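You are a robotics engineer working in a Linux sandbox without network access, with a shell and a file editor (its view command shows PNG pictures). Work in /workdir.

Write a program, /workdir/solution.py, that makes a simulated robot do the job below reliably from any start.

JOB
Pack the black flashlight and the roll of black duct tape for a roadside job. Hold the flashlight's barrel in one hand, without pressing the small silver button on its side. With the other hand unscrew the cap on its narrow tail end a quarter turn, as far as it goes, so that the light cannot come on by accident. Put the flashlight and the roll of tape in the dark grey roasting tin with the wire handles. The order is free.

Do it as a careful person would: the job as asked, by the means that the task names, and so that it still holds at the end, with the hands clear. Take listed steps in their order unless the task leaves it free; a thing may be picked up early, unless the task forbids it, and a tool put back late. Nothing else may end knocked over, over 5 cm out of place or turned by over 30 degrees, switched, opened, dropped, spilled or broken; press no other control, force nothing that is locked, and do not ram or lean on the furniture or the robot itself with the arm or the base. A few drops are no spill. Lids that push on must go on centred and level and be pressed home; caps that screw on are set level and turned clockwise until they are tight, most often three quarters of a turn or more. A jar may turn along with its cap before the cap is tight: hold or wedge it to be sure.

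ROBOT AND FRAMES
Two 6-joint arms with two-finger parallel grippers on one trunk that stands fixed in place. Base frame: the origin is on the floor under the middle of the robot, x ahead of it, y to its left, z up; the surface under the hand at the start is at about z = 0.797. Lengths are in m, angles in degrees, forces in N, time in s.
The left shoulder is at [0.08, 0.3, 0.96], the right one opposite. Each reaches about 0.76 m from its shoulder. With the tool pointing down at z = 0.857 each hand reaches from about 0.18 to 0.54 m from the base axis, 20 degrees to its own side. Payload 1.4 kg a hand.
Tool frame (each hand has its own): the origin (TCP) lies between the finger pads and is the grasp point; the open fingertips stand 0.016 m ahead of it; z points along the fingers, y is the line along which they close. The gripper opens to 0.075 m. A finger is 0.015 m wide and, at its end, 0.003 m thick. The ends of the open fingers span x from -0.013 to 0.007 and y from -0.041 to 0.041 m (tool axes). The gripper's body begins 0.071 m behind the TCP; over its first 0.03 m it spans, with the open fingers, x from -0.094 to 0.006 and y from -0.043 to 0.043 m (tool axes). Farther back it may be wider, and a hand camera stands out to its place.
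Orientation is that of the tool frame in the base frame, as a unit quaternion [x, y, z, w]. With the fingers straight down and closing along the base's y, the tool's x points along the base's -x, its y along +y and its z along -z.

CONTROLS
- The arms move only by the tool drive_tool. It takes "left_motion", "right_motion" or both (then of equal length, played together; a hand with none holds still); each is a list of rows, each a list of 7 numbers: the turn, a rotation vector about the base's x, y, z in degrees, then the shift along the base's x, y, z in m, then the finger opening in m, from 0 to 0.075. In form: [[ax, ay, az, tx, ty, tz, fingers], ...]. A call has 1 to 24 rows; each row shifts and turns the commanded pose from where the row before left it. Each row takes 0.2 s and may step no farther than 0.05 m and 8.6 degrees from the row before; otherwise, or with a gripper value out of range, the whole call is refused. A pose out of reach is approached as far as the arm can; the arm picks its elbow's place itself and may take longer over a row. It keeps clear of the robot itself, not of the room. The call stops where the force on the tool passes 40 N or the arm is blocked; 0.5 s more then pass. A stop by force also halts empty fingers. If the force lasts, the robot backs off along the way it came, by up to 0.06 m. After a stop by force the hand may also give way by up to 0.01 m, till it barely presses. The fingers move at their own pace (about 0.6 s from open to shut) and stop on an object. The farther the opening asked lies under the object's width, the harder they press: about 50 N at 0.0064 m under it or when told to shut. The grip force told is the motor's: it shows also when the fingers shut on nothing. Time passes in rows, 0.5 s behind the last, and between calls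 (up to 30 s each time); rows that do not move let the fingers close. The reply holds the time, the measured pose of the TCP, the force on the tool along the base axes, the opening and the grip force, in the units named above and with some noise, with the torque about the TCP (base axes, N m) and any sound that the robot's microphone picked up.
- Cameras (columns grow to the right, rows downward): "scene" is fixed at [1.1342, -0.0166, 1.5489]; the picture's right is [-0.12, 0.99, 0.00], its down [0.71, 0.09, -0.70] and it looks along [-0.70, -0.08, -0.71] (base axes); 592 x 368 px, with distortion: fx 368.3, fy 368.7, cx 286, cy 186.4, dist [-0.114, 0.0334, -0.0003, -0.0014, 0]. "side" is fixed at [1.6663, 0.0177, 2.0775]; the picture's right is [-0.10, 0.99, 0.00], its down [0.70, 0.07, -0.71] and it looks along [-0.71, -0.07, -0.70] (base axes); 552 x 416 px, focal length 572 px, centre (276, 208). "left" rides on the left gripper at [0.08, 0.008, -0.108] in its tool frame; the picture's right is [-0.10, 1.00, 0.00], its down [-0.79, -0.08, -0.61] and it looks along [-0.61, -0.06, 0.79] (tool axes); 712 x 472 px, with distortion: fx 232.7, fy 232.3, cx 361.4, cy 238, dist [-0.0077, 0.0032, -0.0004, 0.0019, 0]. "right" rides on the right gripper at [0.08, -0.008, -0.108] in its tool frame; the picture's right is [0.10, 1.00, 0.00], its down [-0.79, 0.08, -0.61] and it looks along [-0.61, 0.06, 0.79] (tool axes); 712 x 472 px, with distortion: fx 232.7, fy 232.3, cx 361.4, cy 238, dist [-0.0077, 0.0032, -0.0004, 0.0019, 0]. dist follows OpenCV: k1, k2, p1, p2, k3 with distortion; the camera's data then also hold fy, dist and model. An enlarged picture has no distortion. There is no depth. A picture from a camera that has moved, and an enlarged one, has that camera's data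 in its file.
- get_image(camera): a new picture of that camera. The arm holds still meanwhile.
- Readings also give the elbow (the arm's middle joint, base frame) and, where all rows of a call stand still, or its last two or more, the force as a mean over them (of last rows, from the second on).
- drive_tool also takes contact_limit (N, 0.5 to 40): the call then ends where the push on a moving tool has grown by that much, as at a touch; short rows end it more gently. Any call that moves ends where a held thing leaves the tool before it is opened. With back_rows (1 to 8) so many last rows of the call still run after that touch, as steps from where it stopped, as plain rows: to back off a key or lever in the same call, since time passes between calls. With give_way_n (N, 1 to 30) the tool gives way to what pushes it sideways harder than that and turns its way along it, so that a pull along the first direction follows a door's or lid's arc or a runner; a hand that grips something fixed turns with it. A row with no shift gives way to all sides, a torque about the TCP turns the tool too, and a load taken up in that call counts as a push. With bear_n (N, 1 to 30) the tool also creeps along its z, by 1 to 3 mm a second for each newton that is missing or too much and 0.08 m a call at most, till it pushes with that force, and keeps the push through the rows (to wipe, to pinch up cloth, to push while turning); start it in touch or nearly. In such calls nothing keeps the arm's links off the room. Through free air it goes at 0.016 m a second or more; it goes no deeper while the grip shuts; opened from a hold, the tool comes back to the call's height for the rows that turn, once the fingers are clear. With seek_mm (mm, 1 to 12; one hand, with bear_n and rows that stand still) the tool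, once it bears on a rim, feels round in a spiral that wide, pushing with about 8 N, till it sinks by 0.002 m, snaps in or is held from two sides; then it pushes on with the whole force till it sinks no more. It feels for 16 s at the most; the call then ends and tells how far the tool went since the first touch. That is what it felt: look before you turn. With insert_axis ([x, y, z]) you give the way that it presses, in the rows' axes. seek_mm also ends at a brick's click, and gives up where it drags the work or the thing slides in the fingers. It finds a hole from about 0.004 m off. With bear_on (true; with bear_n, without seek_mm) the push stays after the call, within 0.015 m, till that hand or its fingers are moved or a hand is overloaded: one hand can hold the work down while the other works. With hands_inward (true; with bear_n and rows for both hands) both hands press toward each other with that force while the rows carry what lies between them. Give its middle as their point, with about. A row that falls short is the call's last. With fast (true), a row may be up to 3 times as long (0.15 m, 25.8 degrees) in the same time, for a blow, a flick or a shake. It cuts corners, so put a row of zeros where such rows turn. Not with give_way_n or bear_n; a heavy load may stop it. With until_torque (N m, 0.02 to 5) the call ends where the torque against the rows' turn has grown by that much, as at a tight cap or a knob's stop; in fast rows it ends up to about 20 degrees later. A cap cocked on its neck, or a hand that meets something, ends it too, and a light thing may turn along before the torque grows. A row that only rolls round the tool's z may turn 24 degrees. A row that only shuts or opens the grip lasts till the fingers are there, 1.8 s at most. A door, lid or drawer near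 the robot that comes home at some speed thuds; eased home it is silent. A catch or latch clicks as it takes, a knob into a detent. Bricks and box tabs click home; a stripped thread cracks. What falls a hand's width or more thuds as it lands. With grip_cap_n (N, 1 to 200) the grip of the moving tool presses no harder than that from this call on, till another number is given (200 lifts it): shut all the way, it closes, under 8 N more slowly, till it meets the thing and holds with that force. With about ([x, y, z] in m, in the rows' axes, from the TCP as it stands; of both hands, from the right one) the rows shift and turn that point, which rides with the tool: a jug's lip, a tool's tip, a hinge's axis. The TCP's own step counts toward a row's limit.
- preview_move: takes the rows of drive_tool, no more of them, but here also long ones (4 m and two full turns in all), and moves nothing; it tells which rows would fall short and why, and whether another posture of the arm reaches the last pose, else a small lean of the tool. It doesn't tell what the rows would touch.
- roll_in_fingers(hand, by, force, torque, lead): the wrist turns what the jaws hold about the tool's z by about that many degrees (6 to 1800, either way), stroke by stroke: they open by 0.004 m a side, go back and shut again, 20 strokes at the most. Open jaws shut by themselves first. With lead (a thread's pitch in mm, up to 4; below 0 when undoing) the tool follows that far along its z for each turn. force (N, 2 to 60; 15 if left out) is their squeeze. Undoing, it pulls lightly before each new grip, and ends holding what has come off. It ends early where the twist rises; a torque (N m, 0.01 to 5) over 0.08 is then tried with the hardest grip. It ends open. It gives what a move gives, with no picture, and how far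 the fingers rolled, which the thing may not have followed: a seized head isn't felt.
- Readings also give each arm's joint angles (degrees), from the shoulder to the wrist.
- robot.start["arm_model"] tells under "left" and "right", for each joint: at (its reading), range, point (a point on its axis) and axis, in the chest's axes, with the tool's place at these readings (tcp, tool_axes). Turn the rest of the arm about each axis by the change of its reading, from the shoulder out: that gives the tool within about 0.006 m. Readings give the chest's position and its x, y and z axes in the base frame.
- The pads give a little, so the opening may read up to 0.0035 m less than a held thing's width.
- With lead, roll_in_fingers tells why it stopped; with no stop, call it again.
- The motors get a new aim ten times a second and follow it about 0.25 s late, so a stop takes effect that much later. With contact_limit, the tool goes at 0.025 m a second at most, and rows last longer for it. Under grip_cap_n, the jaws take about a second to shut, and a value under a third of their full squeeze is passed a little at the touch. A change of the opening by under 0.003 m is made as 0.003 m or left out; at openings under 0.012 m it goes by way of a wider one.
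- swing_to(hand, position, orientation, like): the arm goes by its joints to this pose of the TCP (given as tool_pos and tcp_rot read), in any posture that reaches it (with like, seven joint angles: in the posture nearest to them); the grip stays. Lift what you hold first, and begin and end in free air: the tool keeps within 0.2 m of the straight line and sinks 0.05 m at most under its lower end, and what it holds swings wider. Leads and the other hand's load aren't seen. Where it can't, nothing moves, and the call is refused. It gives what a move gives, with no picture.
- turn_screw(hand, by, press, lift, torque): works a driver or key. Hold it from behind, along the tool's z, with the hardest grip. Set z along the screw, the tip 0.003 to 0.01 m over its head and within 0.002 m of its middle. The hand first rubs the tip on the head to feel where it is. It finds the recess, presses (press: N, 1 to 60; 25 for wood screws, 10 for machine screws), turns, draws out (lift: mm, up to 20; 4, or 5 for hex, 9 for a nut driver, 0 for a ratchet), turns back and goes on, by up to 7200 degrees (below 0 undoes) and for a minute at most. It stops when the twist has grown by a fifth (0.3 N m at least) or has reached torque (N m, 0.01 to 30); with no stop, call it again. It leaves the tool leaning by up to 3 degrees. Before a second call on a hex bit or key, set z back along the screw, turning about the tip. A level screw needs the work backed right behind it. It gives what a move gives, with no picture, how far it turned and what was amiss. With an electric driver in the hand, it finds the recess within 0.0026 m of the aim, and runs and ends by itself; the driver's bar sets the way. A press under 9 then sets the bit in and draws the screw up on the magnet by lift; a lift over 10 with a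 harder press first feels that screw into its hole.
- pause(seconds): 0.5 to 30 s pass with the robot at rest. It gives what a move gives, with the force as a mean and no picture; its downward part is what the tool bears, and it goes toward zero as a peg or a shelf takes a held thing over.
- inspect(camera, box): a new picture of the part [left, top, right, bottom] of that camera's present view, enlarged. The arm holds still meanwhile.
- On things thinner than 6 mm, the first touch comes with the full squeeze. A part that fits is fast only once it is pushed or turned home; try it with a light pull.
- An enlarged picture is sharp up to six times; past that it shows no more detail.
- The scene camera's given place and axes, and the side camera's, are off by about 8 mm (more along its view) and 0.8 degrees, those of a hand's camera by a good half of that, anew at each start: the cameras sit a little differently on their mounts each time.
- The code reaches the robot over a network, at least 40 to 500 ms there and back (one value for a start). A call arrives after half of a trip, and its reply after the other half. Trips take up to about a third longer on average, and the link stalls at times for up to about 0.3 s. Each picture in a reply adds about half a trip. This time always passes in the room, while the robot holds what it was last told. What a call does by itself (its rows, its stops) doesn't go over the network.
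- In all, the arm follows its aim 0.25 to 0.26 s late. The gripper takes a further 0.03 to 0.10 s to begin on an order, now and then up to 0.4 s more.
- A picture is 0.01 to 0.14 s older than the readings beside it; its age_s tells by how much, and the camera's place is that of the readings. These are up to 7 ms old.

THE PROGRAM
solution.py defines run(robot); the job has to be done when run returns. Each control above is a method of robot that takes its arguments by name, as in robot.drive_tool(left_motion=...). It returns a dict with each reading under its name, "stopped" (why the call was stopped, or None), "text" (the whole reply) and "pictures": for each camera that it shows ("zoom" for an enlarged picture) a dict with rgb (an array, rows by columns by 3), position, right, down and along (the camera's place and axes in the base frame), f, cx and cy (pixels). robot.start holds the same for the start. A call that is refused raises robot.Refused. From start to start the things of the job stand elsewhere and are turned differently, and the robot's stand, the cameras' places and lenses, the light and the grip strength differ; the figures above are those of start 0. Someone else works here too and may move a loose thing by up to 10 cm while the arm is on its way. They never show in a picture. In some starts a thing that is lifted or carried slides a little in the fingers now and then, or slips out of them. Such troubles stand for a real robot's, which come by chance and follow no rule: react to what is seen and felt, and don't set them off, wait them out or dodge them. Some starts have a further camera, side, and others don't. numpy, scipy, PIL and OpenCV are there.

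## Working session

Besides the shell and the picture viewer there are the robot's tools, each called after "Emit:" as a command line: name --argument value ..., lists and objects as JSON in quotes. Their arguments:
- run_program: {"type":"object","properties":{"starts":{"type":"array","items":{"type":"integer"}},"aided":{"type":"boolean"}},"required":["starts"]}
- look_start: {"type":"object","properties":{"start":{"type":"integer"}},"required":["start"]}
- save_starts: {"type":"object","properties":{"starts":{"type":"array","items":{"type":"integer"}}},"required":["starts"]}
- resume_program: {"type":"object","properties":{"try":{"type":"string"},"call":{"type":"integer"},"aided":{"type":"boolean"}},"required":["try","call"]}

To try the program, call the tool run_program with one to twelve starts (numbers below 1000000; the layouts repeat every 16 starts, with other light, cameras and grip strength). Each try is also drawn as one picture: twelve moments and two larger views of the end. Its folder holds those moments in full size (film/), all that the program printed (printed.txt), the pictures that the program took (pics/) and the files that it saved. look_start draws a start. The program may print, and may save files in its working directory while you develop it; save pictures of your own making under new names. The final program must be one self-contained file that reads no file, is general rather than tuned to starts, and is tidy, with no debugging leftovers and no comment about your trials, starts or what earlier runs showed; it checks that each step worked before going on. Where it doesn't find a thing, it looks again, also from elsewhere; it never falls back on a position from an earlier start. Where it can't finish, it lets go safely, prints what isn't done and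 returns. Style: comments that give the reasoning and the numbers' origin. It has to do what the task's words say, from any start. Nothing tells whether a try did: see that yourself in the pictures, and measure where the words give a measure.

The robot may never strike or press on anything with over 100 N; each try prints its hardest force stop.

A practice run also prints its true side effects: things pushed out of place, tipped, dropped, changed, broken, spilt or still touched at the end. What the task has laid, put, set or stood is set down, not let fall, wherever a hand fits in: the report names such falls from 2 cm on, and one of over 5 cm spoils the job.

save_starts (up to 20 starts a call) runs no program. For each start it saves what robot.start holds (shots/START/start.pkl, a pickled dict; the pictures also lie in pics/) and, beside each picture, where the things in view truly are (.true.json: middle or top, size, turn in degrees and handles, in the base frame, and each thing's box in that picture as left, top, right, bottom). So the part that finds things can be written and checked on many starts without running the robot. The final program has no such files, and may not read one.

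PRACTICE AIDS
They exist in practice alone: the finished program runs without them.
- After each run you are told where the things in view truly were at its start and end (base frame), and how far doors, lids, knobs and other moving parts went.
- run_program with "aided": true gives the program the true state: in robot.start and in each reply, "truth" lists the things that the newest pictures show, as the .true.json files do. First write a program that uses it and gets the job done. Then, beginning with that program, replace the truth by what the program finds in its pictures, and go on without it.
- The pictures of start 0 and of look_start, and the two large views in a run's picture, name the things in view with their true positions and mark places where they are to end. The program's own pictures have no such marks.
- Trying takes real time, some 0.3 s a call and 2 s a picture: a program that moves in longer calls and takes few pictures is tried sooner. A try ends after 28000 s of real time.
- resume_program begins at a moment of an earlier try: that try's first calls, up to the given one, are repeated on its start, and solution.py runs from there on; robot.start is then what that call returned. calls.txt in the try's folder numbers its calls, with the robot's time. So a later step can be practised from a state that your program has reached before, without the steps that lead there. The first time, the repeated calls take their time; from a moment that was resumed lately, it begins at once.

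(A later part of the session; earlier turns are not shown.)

```bash
cd /workdir && wc -l src/*.py && cat src/10_geometry.py src/20_things.py
```

```text
  155 src/10_geometry.py
  234 src/20_things.py
  163 src/30_vision.py
  167 src/40_arm.py
  191 src/50_table.py
  406 src/60_job.py
 1316 total
import itertools

import cv2
import numpy as np
from scipy.spatial.transform import Rotation

X, Y, Z = np.eye(3)


# ---------------------------------------------------------------- geometry

def norm(v):
    return np.linalg.norm(v, axis=-1)


def unit(v):
    return np.asarray(v, float) / norm(v)[..., None]


def dot(a, b):
    return (a * b).sum(axis=-1)


def turn(axis, degrees):
    return cv2.Rodrigues(unit(axis) * np.radians(degrees))[0]


def rotvec(R):
    """The turn R as a rotation vector in degrees."""
    return np.degrees(Rotation.from_matrix(R).as_rotvec())


def heading(v):
    return np.degrees(np.arctan2(v[..., 1], v[..., 0]))


def level(degrees):
    """The level unit vector with this heading."""
    angle = np.radians(degrees)
    return np.stack([np.cos(angle), np.sin(angle), 0.0 * angle], axis=-1)


class Pose:
    """A frame, or an array of frames: origin p and axes (the columns of R) in the parent."""

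    def __init__(self, p=(0.0, 0.0, 0.0), R=np.eye(3)):
        self.p, self.R = np.asarray(p, float), np.asarray(R, float)

    def __matmul__(self, other):
        return Pose(self.p + (self.R @ other.p[..., None])[..., 0], self.R @ other.R)

    def __call__(self, points):
        """Points of this frame in the parent's."""
        return points @ np.swapaxes(self.R, -1, -2) + (
            self.p if np.ndim(points) == 1 else self.p[..., None, :])

    def __getitem__(self, index):
        return Pose(self.p[index], self.R[index])

    def inv(self):
        back = np.swapaxes(self.R, -1, -2)
        return Pose(-(back @ self.p[..., None])[..., 0], back)

    def shifted(self, by):
        return Pose(self.p + by, self.R)

    def turned(self, axis, degrees):
        """Turned in place about an axis of the parent frame."""
        return Pose(self.p, turn(axis, degrees) @ self.R)

    def nudged(self, d):
        """Shifted by d[:3] and turned by d[3:] (radians), both in its own axes."""
        return self @ Pose(d[:3], cv2.Rodrigues(np.asarray(d[3:], float))[0])


def stack(poses):
    poses = list(poses)
    return Pose(np.reshape([pose.p for pose in poses], (-1, 3)),
                np.reshape([pose.R for pose in poses], (-1, 3, 3)))


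def apart(a, b):
    """How far two poses differ, in m: a turn counts as the way of a point 0.1 m off its axis."""
    return norm(a.p - b.p) + 0.1 * np.radians(norm(rotvec(a.R @ b.R.T)))


def tool_axes(azimuth, tilt=0.0):
    """Fingers down and then raised by `tilt` toward `azimuth`. They close level, and the
    hand's camera trails behind them."""
    return turn(Z, azimuth) @ turn(Y, -tilt) @ np.diag([-1.0, 1.0, -1.0])


# -------------------------------------------------------------- kinematics

class Kinematics:
    """Closed-form model of one arm; its lengths are taken from robot.start["arm_model"].

    The joints are: turret, shoulder, elbow, wrist pitch, wrist yaw, roll. The first four
    keep the wrist centre (where the last two axes cross) in one upright plane."""

    def __init__(self, model, chest):
        point, at = np.array(model["point"]) + chest, model["at"]
        axes = np.array(model["tool_axes"]).T
        along = unit(axes[:, 2])
        fore = point[4] - point[3]
        wrist = point[6] + along * ((point[5] - point[6]) @ along)
        self.base = np.append(point[0][:2], 0.0)
        self.shoulder = np.array([norm((point[1] - point[0])[:2]), point[1][2]])
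        self.upper, self.fore = norm(point[3] - point[1]), norm(fore)
        self.straight = at[1] + at[3] - np.degrees(np.arctan2(norm(fore[:2]), fore[2]))
        self.link = norm(wrist - point[4])
        self.tcp = axes.T @ (np.array(model["tcp"]) + chest - wrist)
        self.limits = np.array(model["range"])[[0, 1, 3, 4, 5, 6]]
        self.mirror = -np.sign(model["axis"][0][2])

    def joints(self, pose):
        """Joint angles for tool poses, and the length the arm has to spare (m)."""
        wrist = pose.p - pose.R @ self.tcp - self.base
        turret = heading(wrist)
        ahead, left = level(turret), level(turret + 90.0)
        x, y, z = (pose.R[..., i] for i in range(3))
        pitch = np.arctan2(dot(z, ahead), z[..., 2]) % (2 * np.pi)
        yaw = np.degrees(np.arcsin(np.clip(dot(z, left), -1.0, 1.0)))
        unrolled = ahead * np.cos(pitch)[..., None] - Z * np.sin(pitch)[..., None]
        roll = np.degrees(np.arctan2(-dot(y, unrolled), dot(x, unrolled)))
        out = dot(wrist, ahead) - self.shoulder[0] - self.link * np.sin(pitch)
        up = wrist[..., 2] - self.shoulder[1] - self.link * np.cos(pitch)
        span = np.hypot(out, up)
        bend = np.arccos(np.clip((span ** 2 - self.upper ** 2 - self.fore ** 2)
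                                 / (2 * self.upper * self.fore), -1.0, 1.0))
        shoulder = np.degrees(np.arctan2(out, up) - np.arctan2(
            self.fore * np.sin(bend), self.upper + self.fore * np.cos(bend)))
        elbow = np.degrees(bend) + self.straight
        q = [-self.mirror * turret, shoulder, elbow, np.degrees(pitch) - shoulder - elbow,
             90.0 + self.mirror * yaw, -self.mirror * roll]
        return np.stack(q, axis=-1), self.upper + self.fore - span

    def chain(self, q):
        """The tool's pose at these joint angles, and the places of the joints."""
        turret = -self.mirror * q[0]
        ahead = level(turret)
        angles = np.radians([q[1], q[1] + q[2] - self.straight, q[1] + q[2] + q[3]])
        places = [self.base + ahead * self.shoulder[0] + Z * self.shoulder[1]]
        for angle, length in zip(angles, (self.upper, self.fore, self.link)):
            places.append(places[-1] + length * (ahead * np.sin(angle) + Z * np.cos(angle)))
        R = (turn(Z, turret) @ turn(Y, np.degrees(angles[2]))
             @ turn(X, -self.mirror * (q[4] - 90.0)) @ turn(Z, -self.mirror * q[5]))
        return Pose(places[-1] + R @ self.tcp, R), np.array(places)

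    def slack(self, pose):
        """How far poses are inside the arm's limits, in degrees (below 0: out of reach).
        A millimetre of spare length counts as half a degree."""
        q, spare = self.joints(pose)
        room = np.minimum(q - self.limits[:, 0], self.limits[:, 1] - q).min(axis=-1)
        return np.minimum(room, spare * 500.0)


# ------------------------------------------------------------------ shapes
# Sizes of the things and of the hand were measured in enlarged pictures.

TABLE = 0.797                 # the surface under the hands, as told
OPEN = 0.075                  # the gripper's full opening, as told

# Kinds of edge: what a picture does across them, going outward. The two numbers weigh the
# change in brightness and in blueness so that a clear edge comes to about 1.
DARK, LIGHT, BLUE, TAN = np.array([(2.5, 0.0), (-2.5, 0.0), (0.0, -12.0), (0.0, 8.0)])


def ring(radius, z, half=(0.0, 0.0), count=48):
    """A level circle or, with `half`, a rectangle with rounded corners; anticlockwise."""
    around = level((np.arange(count) + 0.5) * 360.0 / count)[:, :2]
    return np.column_stack([radius * around + np.sign(around) * half, np.full(count, z)])


def box(xs, ys, zs):
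    return np.array(list(itertools.product(xs, ys, zs)))


def dotted(line, step, closed=True):
    """Evenly spaced points along a line of points, and its direction at each."""
    line = np.vstack([line, line[:1]]) if closed else np.asarray(line, float)
    way = np.r_[0.0, np.cumsum(norm(np.diff(line, axis=0)))]
    marks = np.linspace(0.0, way[-1], max(2, int(way[-1] / step)) + 1)
    dots = np.column_stack([np.interp(marks, way, column) for column in line.T])
    return (dots[1:] + dots[:-1]) / 2, unit(np.diff(dots, axis=0))


def flatten(points, eye, along):
    """The points as a pinhole at `eye` sees them when it looks along `along`."""
    right = unit(np.cross(along, [0.36, 0.48, 0.8]))      # any direction square to the view
    rays = points - eye
    flat = np.column_stack([rays @ right, rays @ np.cross(right, along)])
    return (flat / np.maximum(rays @ along, 1e-3)[:, None]).astype(np.float32)


def silhouette(cloud, eye, along):
    """Those points of a convex body that make its outline, anticlockwise."""
    return cloud[cv2.convexHull(flatten(cloud, eye, along), returnPoints=False)[:, 0]]


def beside(points, cloud, eye, along):
    """Which points lie outside a convex body's outline."""
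    hull = cv2.convexHull(flatten(cloud, eye, along))[:, 0]
    sides, offsets = np.roll(hull, -1, axis=0) - hull, flatten(points, eye, along)[:, None] - hull
    return (sides[:, 0] * offsets[..., 1] < sides[:, 1] * offsets[..., 0]).any(axis=1)


def edges(*pieces):
    """Joins pieces of (points, directions, kind of edge) into three arrays."""
    return (np.vstack([piece[0] for piece in pieces]), np.vstack([piece[1] for piece in pieces]),
            np.vstack([np.broadcast_to(piece[2], (len(piece[0]), 2)) for piece in pieces]))


def beyond(points, half):
    """Level distance from a rectangle about the origin (below 0: inside)."""
    over = np.abs(points[..., :2]) - half
    return norm(np.maximum(over, 0.0)) + np.minimum(over.max(axis=-1), 0.0)


class Thing:
    """A rigid thing of known shape.

    rest       its frame when it lies on the table at the origin
    parts      convex point clouds that make up its body
    yaws       the headings to try when searching for it
    gap        half the width of its narrowest even patch
    outline()  its edges from `eye` (own frame), anticlockwise, about `step` apart
    distance() from points (own frame) to it, as if it were solid down to the table
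    and, if it is to be carried:
    foot       points round its edge
    grips      poses of the tool in its frame, and `spins`, the turns that leave it the same
    opening    of the fingers on the way to a grip; widths: what they may read when they hold it
    """

    def lying(self, xy, yaw=0.0):
        return Pose([xy[0], xy[1], TABLE], turn(Z, yaw)) @ self.rest

    def laid(self, pose):
        """The resting pose nearest to `pose`."""
        return self.lying(pose.p, heading(pose.R[:, 0]))


class Flashlight(Thing):
    """Its x runs from tail to head. The cap is the last 0.02 m of the tail, the barrel runs
    from there to x = 0.005, and the button stands at x = 0.018."""

    name, yaws, gap, spins = "flashlight", range(0, 360, 10), 0.006, [0]
    TAIL, HEAD = -0.088, 0.068
    rest = Pose([0.0, 0.0, 0.0167], turn(Y, -2.4))          # the wider head props it up
    # It is glossy and mirrors the table along its edges, so it looks 0.8 mm thinner all round.
    parts = [np.vstack([ring(radius - 0.0008, x, count=36)[:, [2, 0, 1]] for x, radius in profile])
             for profile in ([(TAIL, 0.0115), (TAIL + 0.001, 0.0124), (0.02, 0.0119)],
                             [(0.005, 0.012), (0.012, 0.0139), (0.05, 0.0141)],
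                             [(0.034, 0.0163), (0.044, 0.018), (HEAD, 0.0183)])]
    foot = dotted([(TAIL, -0.0125, 0), (HEAD, -0.0185, 0), (HEAD, 0.0185, 0), (TAIL, 0.0125, 0)],
                  0.012)[0]
    foot = np.vstack([foot, box([TAIL], (-0.0125, 0.0125), [0]), box([HEAD], (-0.0185, 0.0185), [0])])
    # From above, with the tips down at the table. A pad is a triangle that spreads 0.025 m
    # to the tool's -x, so both ways round it stays 0.015 m short of the button.
    grips = stack([Pose([-0.026, 0.0, 0.001], tool_axes(0, tilt)) for tilt in (0, 7, 14, 21, 28)]
                  + [Pose([-0.014, 0.0, 0.001], tool_axes(180, tilt)) for tilt in (0, 7, 14, 21, 28)])
    opening, widths = 0.052, (0.019, 0.0275)

    def outline(self, eye, step):
        along = unit(-0.03 * X - eye)
        pieces = []
        for part in self.parts:
            points, ways = dotted(silhouette(part, eye, along), step)
            free = np.all([beside(points, other, eye, along)
                           for other in self.parts if other is not part], axis=0)
            pieces.append((points[free], ways[free], DARK))
        return edges(*pieces)

    def distance(self, points):
        radius = np.interp(points[..., 0], [0.0, 0.035], [0.0125, 0.0185])
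        half = np.stack(np.broadcast_arrays((self.HEAD - self.TAIL) / 2, radius), axis=-1)
        return np.maximum(beyond(points - X * (self.HEAD + self.TAIL) / 2, half),
                          points[..., 2] - radius)


class Tape(Thing):
    """Its origin is the middle of its top face, which is bluish, with a tan core."""

    name, yaws, gap, spins = "tape", [0], 0.004, range(0, 360, 15)
    OUTER, CORE, HOLE, HEIGHT = 0.058, 0.0405, 0.038, 0.049
    rest = Pose([0.0, 0.0, HEIGHT + 0.001])
    parts = [np.vstack([ring(OUTER, 0.0), ring(OUTER, -HEIGHT)])]
    foot = ring(OUTER, -HEIGHT, count=24)
    # The roll is wider than the gripper opens, so it is taken by its wall, with the tips
    # 0.028 m down. At 22 degrees of tilt the pads' triangles stand upright.
    grips = stack(Pose([-0.006, side * 0.047, -0.013], tool_axes(0, tilt))
                  for side in (-1, 1) for tilt in (12, 22, 30, 37))
    opening, widths = 0.046, (0.014, 0.032)

    def outline(self, eye, step):
        points, ways = dotted(silhouette(self.parts[0], eye, unit(-0.02 * Z - eye)), 1.5 * step)
        side = points[:, 2] < -0.002
        pieces = [(points[side], ways[side], DARK)]
        if eye[2] > 0.01:
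            top, ways = dotted(ring(self.OUTER, 0.0), 1.5 * step)
            near = dot(eye - top, top) > 0
            pieces += [(top, ways, np.where(near[:, None], LIGHT, BLUE)),
                       (*dotted(ring(self.CORE, 0.0), 1.5 * step), TAN)]
        return edges(*pieces)

    def distance(self, points):
        return np.maximum(norm(points[..., :2]) - self.OUTER, points[..., 2])


class Tin(Thing):
    """Its origin is the middle of its rim, and its x runs from handle to handle. RIM, FLOOR
    and HANDLES are half lengths and half widths."""

    name, yaws, gap = "tin", range(0, 180, 5), 0.007
    HEIGHT, CORNER, LIP, DRAFT = 0.05, 0.036, 0.0085, 0.0115
    RIM, FLOOR, HANDLES = np.array([(0.1475, 0.1), (0.1275, 0.08), (0.17, 0.052)])
    rest = Pose([0.0, 0.0, HEIGHT])
    parts = [np.vstack([ring(CORNER, 0.0, RIM - CORNER), ring(CORNER, -0.004, RIM - CORNER),
                        ring(0.025, 0.002 - HEIGHT, FLOOR - 0.023)])]

    def outline(self, eye, step):
        if step > 0.005:        # in a coarse search it is just a dark patch
            return edges((*dotted(silhouette(self.parts[0], eye, -Z), 2.5 * step), DARK))
        # The foot fades into its shadow, so only the rim is used. It is darker than the table
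        # and, on the near side, faintly lighter than the outer wall and the floor behind it.
        rim, ways = dotted(ring(self.CORNER, 0.0, self.RIM - self.CORNER), 2 * step)
        outward = np.cross(ways, Z)
        lean = dot(eye - rim, outward) / max(eye[2], 0.01)
        far, near = lean < 0.45, lean > 0.65
        return edges((rim[far], ways[far], DARK), (rim[near], ways[near], 2 * LIGHT),
                     ((rim - self.LIP * outward)[near], ways[near], 2 * DARK))

    def outside(self, points):
        """Level distance from the rim's outer edge (below 0: within it)."""
        return beyond(points, self.RIM - self.CORNER) - self.CORNER

    def distance(self, points):
        out, z = self.outside(points), points[..., 2]
        inner = -self.LIP - self.DRAFT * np.clip(-z / self.HEIGHT, 0.0, 1.0)
        wall = np.maximum(inner - out, np.minimum(out, np.maximum(beyond(points, self.HANDLES), -0.004)))
        return np.maximum(wall, z)

    def floor(self, thing, xy, yaw):
        """The pose, in the tin's frame, of a thing that lies on its floor (2 mm thick)."""
        return Pose([xy[0], xy[1], 0.002 - self.HEIGHT], turn(Z, yaw)) @ thing.rest


class Fingers(Thing):
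    """The open fingertips in the tool's frame, as the hand's own camera sees them; y is
    counted outward from a finger's pad."""

    gap = 0.003
    PAD = [(-0.027, 0, -0.011), (-0.020, 0, 0.0), (-0.011, 0, 0.011), (-0.005, 0, 0.0165),
           (0.005, 0, 0.0165)]
    BACK = [(0.006, 0.0025, 0.016), (0.006, 0.0065, -0.008), (0.006, 0.015, -0.029)]

    def outline(self, eye, step):
        pieces = []
        for line in (self.PAD, self.BACK):
            points, ways = dotted(np.array(line) + Y * OPEN / 2, step / 2, closed=False)
            pieces += [(points, -ways, DARK), (points * [1, -1, 1], ways * [1, -1, 1], DARK)]
        return edges(*pieces)


FLASHLIGHT, TAPE, TIN = Flashlight(), Tape(), Tin()

# The hand in the tool's frame. A finger's four long edges run from its tip to the body.
FINGER = np.array([[(0.006, 0, 0.016), (0.006, 0, -0.008), (0.006, 0, -0.06)],
                   [(0.006, 0.003, 0.016), (0.006, 0.0065, -0.008), (0.006, 0.03, -0.06)],
                   [(-0.006, 0, 0.016), (-0.027, 0, -0.008), (-0.094, 0, -0.055)],
                   [(-0.006, 0.003, 0.016), (-0.027, 0.005, -0.008), (-0.094, 0.025, -0.06)]])
BODY = box((-0.094, 0.008), (-0.05, 0.05), (-0.06, -0.11))
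CAMERA = box((0.072, 0.098), (-0.021, 0.021), (-0.104, -0.13))
TIP = FINGER[0, 0]


def hand_parts(opening):
    """Convex clouds of the two fingers and the body."""
    finger = FINGER.reshape(-1, 3) + Y * opening / 2
    return [finger, finger * [1, -1, 1], BODY]


def hand_points(opening):
    """Points on the hand that may meet something."""
    finger = np.vstack([FINGER[:, 0]] + [dotted(edge, 0.009, closed=False)[0] for edge in FINGER])
    finger = finger + Y * opening / 2
    body = dotted(BODY[[0, 2, 6, 4]], 0.025)[0]
    return np.vstack([finger, finger * [1, -1, 1], body, body - 0.05 * Z, CAMERA,
                      np.linspace([0.0, 0.0, -0.12], CAMERA.mean(axis=0), 6)])
```

```bash
cd /workdir && cat src/30_vision.py
```

```text
# ------------------------------------------------------------------ vision

class View:
    """A picture with its camera, whose frame has x to the right and y down."""

    def __init__(self, picture, pose=None):
        self.pose = pose or camera_pose(picture)
        self.focal = np.array([picture["f"], picture.get("fy", picture["f"])])
        self.centre = np.array([picture["cx"], picture["cy"]])
        self.dist = picture.get("dist", np.zeros(5))
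        rgb = picture["rgb"].astype(np.float32)
        self.layers = {0: np.dstack([rgb.mean(axis=2), rgb[..., 2] - rgb[..., 0]])}
        self.size = np.array(rgb.shape[1::-1])
        self.shown = np.ones(rgb.shape[:2], np.uint8)

    def project(self, points):
        """Pixels of points in the base frame; what is behind the camera lands far outside."""
        local = (points - self.pose.p) @ self.pose.R
        x, y = np.clip(local[..., :2] / np.maximum(local[..., 2:], 1e-4), -3, 3).T
        k1, k2, p1, p2, k3 = self.dist
        r2 = x * x + y * y
        held = np.minimum(r2, 3.5)          # the polynomial folds back beyond the picture
        gain = 1 + held * (k1 + held * (k2 + held * k3))
        return np.stack([x * gain + 2 * p1 * x * y + p2 * (r2 + 2 * x * x),
                         y * gain + 2 * p2 * x * y + p1 * (r2 + 2 * y * y)]).T * self.focal + self.centre

    def scale(self, points):
        """Pixels per metre at these points."""
        return self.focal[0] / np.maximum((points - self.pose.p) @ self.pose.R[:, 2], 0.03)

    def hide(self, cloud, margin):
        """Marks what a convex body covers, so that nothing is expected to show there."""
        hull = cv2.convexHull(np.round(self.project(cloud)).astype(np.int32))
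        cv2.fillConvexPoly(self.shown, hull, 0)
        cv2.polylines(self.shown, [hull], True, 0, int(2 * margin * self.scale(cloud).min()) + 1)

    def sees(self, pixels):
        inside = ((pixels > 2) & (pixels < self.size - 3)).all(axis=-1)
        at = np.where(inside[..., None], pixels, 0).astype(int)
        return inside & (self.shown[at[..., 1], at[..., 0]] > 0)

    def contrast(self, pixels, across, kinds, blur):
        """How well the change from pixels - across to pixels + across fits each kind of edge:
        as a share of the brightness there (1 is a clear edge), and as it is."""
        blur = round(max(blur, 0.5) * 2) / 2
        if blur not in self.layers:
            self.layers[blur] = cv2.GaussianBlur(self.layers[0], (0, 0), blur)
        inner, outer = (cv2.remap(self.layers[blur], (pixels + way).astype(np.float32), None,
                                  cv2.INTER_LINEAR, borderMode=cv2.BORDER_REPLICATE)
                        for way in (-across, across))
        change = ((outer[..., 0] - inner[..., 0]) * kinds[:, :1].astype(np.float32)
                  + (outer[..., 1] - inner[..., 1]) * kinds[:, 1:].astype(np.float32))
        return change / ((inner[..., 0] + outer[..., 0]) / 2 + 12), change

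    def trace(self, thing, pose, step):
        """A thing's outline: its points (own frame), their pixels, outward normals, kinds."""
        points, ways, kinds = thing.outline(pose.inv()(self.pose.p), step)
        pixels = self.project(pose(points))
        ahead = self.project(pose(points + 1e-4 * ways)) - pixels + 1e-9
        return points, pixels, unit(ahead[:, ::-1] * [-1, 1]), kinds

    def sweep(self, thing, pose, reach):
        """Slides the thing across the view by up to `reach` (m) and scores its outline.
        Gives the best score and the pose that goes with it."""
        points, pixels, normals, kinds = self.trace(thing, pose, 0.009)
        scales = self.scale(pose(points))[:, None]
        near = (np.abs(pixels - self.size / 2) < self.size / 2 + reach * scales).all(axis=1)
        if near.sum() < 8:
            return 0.0, pose
        line = np.linspace(-reach, reach, 2 * int(np.ceil(reach / (0.8 * thing.gap))) + 1)
        shifts = box(line, line, [0])[:, :2].astype(np.float32)
        pixels, normals, scales = (part[near, None].astype(np.float32) for part in (pixels, normals, scales))
        places = pixels + shifts * scales
        clear = self.contrast(places, normals * thing.gap * scales, kinds[near],
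                              0.35 * thing.gap * np.median(scales))[0]
        seen = self.sees(places)
        scores = (np.tanh(clear) * seen).sum(axis=0) / (seen.sum(axis=0) + 0.2 * len(points))
        best = scores.argmax()
        return scores[best], pose.shifted(self.pose.R[:, :2] @ shifts[best])

    def fit(self, thing, pose, prior, spread, least):
        """Draws the outline onto the picture's edges by robust least squares. `spread` tells
        how far (m, degrees; own axes) the pose may lie from `prior`. Gives the pose and its
        quality: the share of the outline in view that sits on a clear edge, marked down
        where less than the share `least` of the whole outline is in view."""
        spread = np.r_[spread[:3], np.radians(spread[3:])]
        for reach in np.maximum(thing.gap * np.array([1.3, 1.0, 0.7, 0.5, 0.3, 0.3]), 0.0015):
            points, pixels, normals, kinds = self.trace(thing, pose, 0.003)
            seen = self.sees(pixels)
            if seen.sum() < 12:
                return pose, 0.0
            points, pixels, normals, kinds = points[seen], pixels[seen], normals[seen], kinds[seen]
            scale = np.median(self.scale(pose(points)))
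            span = max(2.5, reach * scale)
            width = max(1.0, span / 6)
            line = np.linspace(-span, span, 31)
            clear, change = self.contrast(pixels[:, None] + normals[:, None] * line[:, None],
                                          normals[:, None] * 1.5 * width, kinds, 0.7 * width)
            peak = (change[:, 1:-1] >= change[:, :-2]) & (change[:, 1:-1] > change[:, 2:])
            worth = np.tanh(clear[:, 1:-1] / 1.5) * peak * (1 - 0.6 * (line[1:-1] / span) ** 2)
            rows, best = np.arange(len(points)), worth.argmax(axis=1) + 1
            before, at, after = (change[rows, best + i] for i in (-1, 0, 1))
            found = line[best] + (line[1] - line[0]) * np.clip(
                (after - before) / np.maximum(2 * (2 * at - before - after), 1e-6), -0.5, 0.5)
            trust = np.clip(clear[rows, best] * peak[rows, best - 1], 0.0, 1.0)
            slopes = np.column_stack([((self.project(pose.nudged(1e-4 * d)(points)) - pixels)
                                       * normals).sum(axis=1) / 1e-4 for d in np.eye(6)])
            apart = prior.inv() @ pose
            off = np.r_[apart.p, np.radians(rotvec(apart.R))]
            # Neighbouring points err alike, so each counts as if it were 0.8 mm or 1.5 px off.
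            noise, step = max(1.5, 0.0008 * scale), np.zeros(6)
            for leeway in (1.0, 0.5, 0.3, 0.3):
                miss = (found - slopes @ step) / max(0.7, leeway * span)
                weighted = slopes.T * trust / (1 + miss ** 2) ** 2 / noise ** 2
                step = np.linalg.solve(weighted @ slopes + np.diag(spread ** -2.0),
                                       weighted @ found - off / spread ** 2)
            pose = pose.nudged(step)
        on = np.abs(found - slopes @ step) < max(1.0, 0.001 * scale)
        self.debug = (pixels, normals, found, trust, on)
        return pose, min(1.0, seen.mean() / least) * np.mean(on * np.minimum(1.0, 2.0 * trust))

    def search(self, thing, seeds, reach, spread, least, prior=None):
        """Sweeps from each seed and fits the best few results that differ. Gives the best
        pose and its quality. Without a prior, each result is held to its own seed."""
        swept = sorted(((*self.sweep(thing, seed, reach), seed) for seed in seeds),
                       key=lambda found: -found[0])
        best, taken = (0.0, None, 0.0), []
        for score, pose, seed in swept:
            if len(taken) == 8 or score <= 0.6 * swept[0][0]:
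                break
            pixels = self.project(pose(np.array([0.06 * X, -0.06 * X])))
            if all(np.abs(pixels - other).max() > 1.5 * thing.gap * self.scale(pose.p) for other in taken):
                taken.append(pixels)
                for _ in range(2):          # from far off, one fit may end beside the edges
                    pose, quality = self.fit(thing, pose, prior or seed, spread, least)
                    best = max(best, (quality + 0.5 * score, pose, quality), key=lambda fit: fit[0])
        return best[1:]

    def find(self, thing, spread, least, near=None):
        """Searches the table within the arms' reach, or round `near`, at all headings."""
        step = np.clip(0.15 * norm(self.pose.p - [0.55, 0.0, TABLE]), 0.05, 0.13)
        places = box(np.arange(0.36, 0.9, step), np.arange(-0.55, 0.56, step), [TABLE])
        if near is not None:
            places = places[norm((places - near)[:, :2]) < 0.11 + 0.7 * step]
        places = places[self.sees(self.project(places)) & (self.scale(places) > 180)]
        seeds = [thing.lying(place, yaw) for place in places for yaw in thing.yaws]
        return self.search(thing, seeds, 0.55 * step, spread, least)

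    def track(self, thing, guess, spread, least):
        """Searches round a guess, as far as `spread` allows: 2.5 times its height's spread
        along the line of sight and sideways, 10 degrees in heading."""
        ray, reach = unit(guess.p - self.pose.p), max(0.012, 2.5 * spread[2])
        seeds = [(guess @ Pose(R=turn(Z, yaw))).shifted(ray * depth)
                 for yaw in ((-10, -5, 0, 5, 10) if len(thing.yaws) > 1 else (0,))
                 for depth in np.linspace(-reach, reach, 7)]
        return self.search(thing, seeds, reach, spread, least, guess)


def camera_pose(picture):
    axes = np.column_stack([picture[name] for name in ("right", "down", "along")])
    return Pose(picture["position"], Rotation.from_matrix(axes).as_matrix())
```

```bash
cd /workdir && cat src/40_arm.py
```

```text
# -------------------------------------------------------------------- arms

class Trouble(Exception):
    """A step did not work. The hands let go, and the job goes on from a new look."""


class Link:
    """The robot, with its newest readings."""

    def __init__(self, robot):
        self.robot, self.reading = robot, robot.start

    def drive(self, **arguments):
        self.reading = self.robot.drive_tool(**arguments)
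        return self.reading

    def picture(self, camera, box=None):
        if box is None:
            return self.robot.get_image(camera=camera)["pictures"][camera]
        return self.robot.inspect(camera=camera, box=[int(side) for side in box])["pictures"]["zoom"]


def steps(poses):
    """The rows (turn, shift) that lead through these poses."""
    return [np.r_[rotvec(b.R @ a.R.T), b.p - a.p] for a, b in zip(poses, poses[1:])]


class Arm:
    """One arm. The joints are soft, so every move is reckoned from where the tool is read
    to be: what the arm sagged or trailed before is then carried along as a correction."""

    def __init__(self, link, side):
        self.link, self.side = link, side
        start = link.robot.start
        self.kin = Kinematics(start["arm_model"][side], np.array(start["chest position"]))
        outward = np.sign(self.kin.base[1])
        # Swung 45 degrees out and raised, the arm hides none of the work.
        self.aside = Pose([0.33, outward * 0.56, TABLE + 0.19], tool_axes(outward * 45, 15))
        self.mount = None           # the camera in the tool's frame
        self.opening = OPEN
        self.load, self.held = None, None       # the thing in hand, and its pose in the tool's frame

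    @property
    def pose(self):
        read = self.link.reading
        return Pose(read[self.side + "_tool_pos"],
                    Rotation.from_quat(read[self.side + "_tcp_rot"]).as_matrix())

    @property
    def width(self):
        return self.link.reading[self.side + "_gripper_width"]

    def points(self):
        """The hand and its load, in the tool's frame."""
        load = [self.held(part[::3]) for part in self.load.parts] if self.load else []
        return np.vstack([hand_points(self.width)] + load)

    def view(self, picture=None):
        """A view of the hand's camera, placed by the tool's reading, with the hand masked.
        What it finds is right in relation to the fingers, however far off the reading is."""
        view = View(picture or self.link.picture(self.side), self.pose @ self.mount)
        for part in hand_parts(self.width):
            view.hide(self.pose(part), 0.002)
        return view

    def raised(self, pose, height):
        """The pose, lifted until hand and load are at least this high over the table."""
        return pose.shifted(Z * max(0.0, TABLE + height - pose(self.points())[:, 2].min()))

    def calibrate(self, picture):
        """Finds the camera's true place from the open fingertips in its picture. The given
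        place is off by some 5 mm and half a degree."""
        view = View(picture)
        tool, quality = view.search(Fingers(), [self.pose], 0.016, [0.006] * 3 + [0.6] * 3, 0.8)
        self.mount = (tool if quality > 0.8 else self.pose).inv() @ view.pose
        return quality > 0.8

    def drive(self, rows, **options):
        """Plays rows of (turn, shift). False if the arm's reach ended them early."""
        rows = [[float(value) for value in row] + [float(self.opening)] for row in rows]
        for first in range(0, len(rows), 24):
            reply = self.link.drive(**{self.side + "_motion": rows[first:first + 24]}, **options)
            if self.load and (self.width < self.load.widths[0] / 2 or "left the tool" in reply["text"]):
                name, self.load = self.load.name, None
                raise Trouble("the %s slipped out of the fingers" % name)
            if reply["stopped"] and "until_torque" not in options:
                raise Trouble("the %s arm was stopped: %s" % (self.side, reply["stopped"]))
            if reply["stopped"] or "out of reach" in reply["text"]:
                return False
        return True

    def leaned(self, pose):
        """The pose, leaned toward or away from the shoulder as far as the joints need it."""
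        across = np.cross(Z, pose.p - self.kin.base)
        leans = np.arange(-30, 46, 1.5)
        poses = stack(pose.turned(across, -lean) for lean in leans)
        return poses[np.argmax(np.minimum(self.kin.slack(poses), 5.0) - 0.02 * np.abs(leans))]

    def path(self, start, goal, step=0.035):
        """Poses from start to goal, eased at both ends. The tool keeps to the straight line
        and turns as its joints would, which keeps the wrist inside its range; it leans where
        the line would leave the arm's reach."""
        q0, q1 = self.kin.joints(start)[0], self.kin.joints(goal)[0]
        count = max(norm(goal.p - start.p) / step, norm(rotvec(goal.R @ start.R.T)) / 7.0)
        count = max(1, int(np.ceil(count)) + 2 * (count > 1.0))
        least = min(2.0, self.kin.slack(start), self.kin.slack(goal))
        while True:
            pace = np.minimum(np.minimum(np.arange(1, count + 1), np.arange(count, 0, -1)), 2.5)
            poses = [start]
            for t in np.cumsum(pace)[:-1] / pace.sum():
                pose = Pose(start.p + t * (goal.p - start.p), self.kin.chain(q0 + t * (q1 - q0))[0].R)
                poses.append(pose if self.kin.slack(pose) >= least else self.leaned(pose))
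            poses.append(goal)
            rows = np.array(steps(poses))
            # A row may turn by 8.6 degrees and shift by 0.05 m at the most.
            if norm(rows[:, :3]).max() <= 8.4 and norm(rows[:, 3:]).max() <= 0.048:
                return poses
            if count > 72:
                raise Trouble("the %s arm has no smooth way there" % self.side)
            count += 1

    def move(self, goal, step=0.035, passes=3):
        """Friction may leave the tool 0.03 m short, so the rest of the way is asked for again."""
        goal = self.leaned(goal)
        for _ in range(passes):
            if apart(self.pose, goal) > 0.012 or passes == 1:
                self.drive(steps(self.path(self.pose, goal, step)))

    def settle(self, goal, within=0.0015):
        """Takes out what friction and sag have left of the way to goal."""
        goal = self.leaned(goal)
        for _ in range(3):
            miss, twist = goal.p - self.pose.p, rotvec(goal.R @ self.pose.R.T)
            if norm(miss) < within and norm(twist) < 1.5:
                break
            self.drive([np.r_[np.clip(0.8 * twist, -4, 4), np.clip(0.8 * miss, -0.012, 0.012)]])

    def sink(self, goal, depth):
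        """Sinks to `depth` under the goal, keeping over it. True if something stopped the tool
        before that. The force reading is mostly friction, but the arm gives some 2 mm a newton,
        so a lag of 7 mm is a gentle touch. Higher up, where the joints may still be reversing,
        only a lag of 30 mm counts."""
        lag = 0.0
        while self.pose.p[2] > goal.p[2] - depth + 0.001:
            miss = goal.p - self.pose.p
            down, near = np.clip(-0.5 * miss[2], 0.0035, 0.012), -miss[2] < 0.008
            sideways = np.clip(0.5 * miss[:2], -0.003, 0.003) * (not near or lag < 0.003)
            self.drive([[0.0, 0.0, 0.0, *sideways, -down]])
            sunk = goal.p[2] - miss[2] - self.pose.p[2]
            lag = 0.0 if sunk > 0.7 * down else lag + down - max(sunk, 0.0)
            if lag > (0.007 if near else 0.03):
                self.drive([[0.0, 0.0, 0.0, 0.0, 0.0, min(lag, 0.04) - 0.002]])
                return True
        return False

    def roll(self, degrees, **options):
        """Rolls about the tool's z. Gives the angle made, and whether the call was stopped."""
        before, count = self.pose, int(np.ceil(abs(degrees) / 5))
        whole = self.drive([np.r_[before.R[:, 2] * degrees / count, 0.0, 0.0, 0.0]] * count, **options)
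        return rotvec(before.R.T @ self.pose.R)[2], not whole

    def fingers(self, opening, force=200.0):
        """Moves the fingers; they squeeze with `force` at the most."""
        self.opening = opening
        self.drive([np.zeros(6)], grip_cap_n=force)
```

```bash
cd /workdir && cat src/50_table.py
```

```text
# ---------------------------------------------------------------- planning

STRIP = (0.405, 0.625)      # x of the bare table: from under the hands' start to the tool mat
STROKE = (-105, -45)        # rolls on the cap: before it the hands meet, after it the wrist ends


def both(a, b):
    """The score for two things that both have to work: the worse one counts most."""
    return np.minimum(a, b) * (0.8 + 0.2 * np.clip(np.maximum(a, b), 0.0, 1.0))


def on_cap(roll, back=0.0):
    """The tool on the flashlight's cap, from behind and along its axis. The tips reach
    0.015 m onto the cap, which is 0.02 m long. At roll 0 its camera is beside the other hand."""
    return Pose([Flashlight.TAIL - 0.001 - back, 0.0, 0.0], np.column_stack([Z, -Y, X]) @ turn(Z, roll))


def frees_cap(grips):
    """Rates grips on the flashlight by how well they leave the cap to the other hand: on the
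    barrel's middle, the fingers' wide side toward the head, and little tilted."""
    along, tilt = grips.p[:, 0], np.degrees(np.arcsin(grips.R[:, 0, 2]))
    return np.min([(along + 0.042) / 0.012, (-0.008 - along) / 0.008, (24 - tilt) / 14,
                   (tilt + 20) / 14, -grips.R[:, 0, 0] * 1.1, np.ones(len(along))], axis=0)


def in_hole(arm, tape):
    """The tool with its shut fingers hooked behind the near wall of the roll of tape: as
    steep and as deep as the arm's reach allows, with the camera kept off the table."""
    azimuth = heading(tape.p - arm.kin.base)
    tilts, depths, _ = box(np.arange(25, 67, 1.5), np.arange(0.008, 0.025, 0.002), [0]).T
    across = depths * np.tan(np.radians(tilts))
    axes = np.array([tool_axes(azimuth, tilt) for tilt in tilts])
    tips = (across - Tape.HOLE)[:, None] * level(azimuth) - depths[:, None] * Z
    tools = Pose(tape.p + tips - axes @ TIP, axes)
    q, spare = arm.kin.joints(tools)
    camera = tools(CAMERA)[..., 2].min(axis=1) - (tape.p[2] - Tape.HEIGHT)
    room = np.min([spare, (arm.kin.limits[3, 1] - q[:, 3]) / 500, camera - 0.004, 0.058 - across], axis=0)
    return tools[np.argmax(100 * np.minimum(room, 0.012) + 12 * depths - 0.004 * tilts)]


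class Table:
    """Where the things are, and which hand can take them where."""

    def __init__(self, arms):
        self.arms = arms
        self.poses = {}         # in the base frame
        self.packed = {}        # of what lies in the tin, in the tin's frame
        self.doubted = {TIN, FLASHLIGHT, TAPE}          # what has to be looked for

    def note(self, thing, pose):
        """Records that a thing rests at about this pose. Tells how much that changes."""
        pose = thing.laid(pose)
        self.doubted.discard(thing)
        if thing is TIN:
            if TIN in self.poses and dot(pose.R[:, 0], self.poses[TIN].R[:, 0]) < 0:
                pose = pose.turned(Z, 180)          # both ends look alike
            self.poses.update({other: pose @ inside for other, inside in self.packed.items()})
        elif TIN in self.poses and TIN.outside(self.poses[TIN].inv()(pose.p)) < 0:
            self.packed[thing] = self.poses[TIN].inv() @ pose
        else:
            self.packed.pop(thing, None)
        before, self.poses[thing] = self.poses.get(thing, pose), pose
        return apart(before, pose)

    def forget(self, thing):
        """The tin's last pose is kept, to tell its two ends apart when it is found again."""
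        self.doubted.add(thing)
        if thing is not TIN:
            self.poses.pop(thing, None)
            self.packed.pop(thing, None)

    def clearance(self, clouds, but):
        """From each cloud of points to the nearest thing other than `but`."""
        return np.min([np.ones(clouds.shape[:-2])] + [thing.distance(pose.inv()(clouds)).min(axis=-1)
                       for thing, pose in self.poses.items() if thing is not but], axis=0)

    def ease(self, arm, tools, opening, thing):
        """Rates poses of the tool. Up to 1 is given for 14 degrees of play in the joints and
        0.014 m of room round the hand, which cover the arm's errors; tilt costs a little."""
        score = np.minimum(arm.kin.slack(tools), arm.kin.slack(tools.shifted(0.02 * Z))) / 14
        able = score > 0
        room = self.clearance(tools[able](hand_points(opening)), thing) / 0.014
        score[able] = np.minimum(np.minimum(score[able], room), 1.0)
        return score - 0.25 * np.arccos(np.clip(-tools.R[..., 2, 2], -1, 1))

    def grasps(self, arm, thing, poses, grips, opening):
        """For each pose of a thing and each grip: the tool's pose and its ease."""
        spins = stack(Pose(R=turn(Z, spin)) for spin in thing.spins)
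        tools = poses[:, None, None] @ spins @ grips[:, None]
        scores = self.ease(arm, tools, opening, thing)
        best = (*np.indices(scores.shape[:2]), scores.argmax(axis=2))
        return tools[best], scores[best]

    def tin_spots(self, thing):
        """Resting poses for a thing in the tin, each with a score for the room it leaves.
        The floor has room for both only with the flashlight aslant across one end. The walls
        slope and guide a thing in, so 4 mm more is counted there."""
        def spots(kind, xs, ys, yaws):
            poses = stack(TIN.floor(kind, spot, spot[2]) for spot in box(xs, ys, yaws))
            feet = poses(kind.foot[-4:] if kind is FLASHLIGHT else kind.foot)
            room = np.minimum(TIN.distance(feet), -TIN.outside(feet)).min(axis=1) + 0.004
            return poses[room > 0.005], room[room > 0.005]

        rolls, roll_room = spots(TAPE, np.arange(-0.068, 0.069, 0.004), np.arange(-0.02, 0.021, 0.004), [0])
        lights, light_room = spots(FLASHLIGHT, np.arange(-0.09, 0.091, 0.006),
                                   np.arange(-0.06, 0.061, 0.006), range(0, 360, 10))
        if thing is FLASHLIGHT and TAPE in self.packed:
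            rolls, roll_room = stack([self.packed[TAPE]]), np.ones(1)
        if thing is TAPE and FLASHLIGHT in self.packed:
            lights, light_room = stack([self.packed[FLASHLIGHT]]), np.ones(1)
        between = FLASHLIGHT.distance(lights.inv()(rolls.p - Z * Tape.HEIGHT)) - Tape.OUTER
        room = np.minimum(between, np.minimum(light_room[:, None], roll_room))
        poses, room = (rolls, room.max(axis=0)) if thing is TAPE else (lights, room.max(axis=1))
        best = np.argsort(-room)[:40 if thing is TAPE else 400]
        return self.poses[TIN] @ poses[best], np.minimum(room[best] / 0.015, 1.0)

    def table_spots(self, thing):
        """Resting poses on the bare strip of table, each with a score for the room round it."""
        yaws = range(0, 360, 15) if thing is FLASHLIGHT else [0]
        poses = stack(thing.lying(spot, spot[2]) for spot in
                      box(np.arange(0.46, 0.56, 0.02), np.arange(-0.3, 0.31, 0.02), yaws))
        feet = poses(thing.foot)
        strip = np.minimum(feet[..., 0] - STRIP[0], STRIP[1] - feet[..., 0]).min(axis=1)
        room = np.minimum(self.clearance(feet, thing) / 0.04, 0.7 + strip / 0.07)
        good = (room > 0.5) & (strip > 0)
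        return poses[good], np.minimum(room[good], 1.0)

    def placings(self, arm, thing, spots, grips):
        """For each spot and each grip: the tool's pose, and how good the whole is."""
        tools, scores = self.grasps(arm, thing, spots[0], grips, thing.widths[1] + 0.008)
        return tools, both(scores, spots[1][:, None])

    def route(self, thing, serves):
        """Plans how to get a thing into a hand for what is to follow; serves(arm, grips) tells
        how well each grip will do for that. Gives the plan's score, the arm, the tool's pose
        for picking the thing up (if it is not held yet), and the spots where it has first to
        be laid down for another grip (None if that is not needed)."""
        spots, room = self.table_spots(thing)
        onward = [both(self.grasps(arm, thing, spots, thing.grips, thing.opening)[1],
                       serves(arm, thing.grips)).max(axis=1) for arm in self.arms]
        relay, plans = (spots, both(room, np.max(onward, axis=0))), []
        for arm in [arm for arm in self.arms if arm.load is thing] or self.arms:
            if arm.load is thing:
                grips, tools, pick = stack([arm.held.inv()]), [None], np.ones(1)
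            else:
                grips = thing.grips
                tools, pick = (found[0] for found in self.grasps(
                    arm, thing, stack([self.poses[thing]]), grips, thing.opening))
            # Laying the thing down and taking it again has its own risks, so it scores less.
            relayed = 0.7 * self.placings(arm, thing, relay, grips)[1].max(axis=0)
            for after, way in ((serves(arm, grips), None), (relayed, relay)):
                scores = both(pick, after)
                plans.append((scores.max(), arm, tools[scores.argmax()], way))
        return max(plans, key=lambda plan: plan[0])

    def station(self, holder, turner):
        """Where to hold the flashlight so that the other hand can come at its cap and roll
        through its stroke. Only with the head dipped and pointing away from that hand do both
        wrists stay within their range. The black cap also has to show against bare table."""
        places = box((0.42, 0.45, 0.48), (0.04, 0.1, 0.16), (0.905, 0.925, 0.945))
        axes = [turn(Z, way) @ turn(Y, dip) @ turn(X, spin)
                for way, dip, spin in box(range(30, 91, 10), (35, 42, 49, 56), range(-60, -14, 10))]
        lights = stack(Pose(place, R) @ Pose(0.025 * X) for place in places for R in axes)
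        holds = lights @ holder.held.inv()
        low = holds(holder.points())[..., 2].min(axis=1)
        scores = [self.ease(holder, holds, holder.width, FLASHLIGHT), (low - TABLE) / 0.03,
                  self.clearance(lights(FLASHLIGHT.parts[2]), FLASHLIGHT) / 0.03]
        scores += [self.ease(turner, lights @ on_cap(roll, back), OPEN, FLASHLIGHT)
                   for roll, back in [(STROKE[1], 0.1), (STROKE[1], 0.0), (STROKE[0], 0.0)]]
        tail = lights(Flashlight.TAIL * X)
        for back in (0.0, 0.08):
            ray = tail - (lights @ on_cap(STROKE[1], back) @ turner.mount).p
            behind = tail + ray * (TABLE - tail[:, 2:]) / np.minimum(ray[:, 2:], -0.01)
            room = np.minimum(self.clearance(behind[:, None], FLASHLIGHT), STRIP[1] - behind[:, 0])
            scores.append(0.45 + 0.5 * np.tanh(room / 0.05))
        best = np.argmax(np.min(scores, axis=0) + 0.05 * np.minimum(scores, 1.0).sum(axis=0))
        self.debug = np.array(scores)[:, best]
        return holds[best], np.min(scores, axis=0)[best]

    def haul_goal(self, arm):
        """Where to draw the roll of tape: toward the arm's shoulder until it is 0.49 m from
        there, or up to 20 degrees to one side of that if something is in the way."""
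        tape = self.poses[TAPE]
        toward = (arm.kin.base - tape.p) * [1, 1, 0]
        angles = np.arange(-20, 21, 5)
        ways = level(heading(toward) + angles) * (norm(toward) - 0.49)
        swept = np.concatenate([tape(TAPE.foot) + share * ways[:, None] for share in np.linspace(0, 1, 9)], axis=1)
        room = np.minimum(self.clearance(swept, TAPE), 0.04)
        return tape.p + ways[np.argmax(room - 0.0002 * np.abs(angles))]
```

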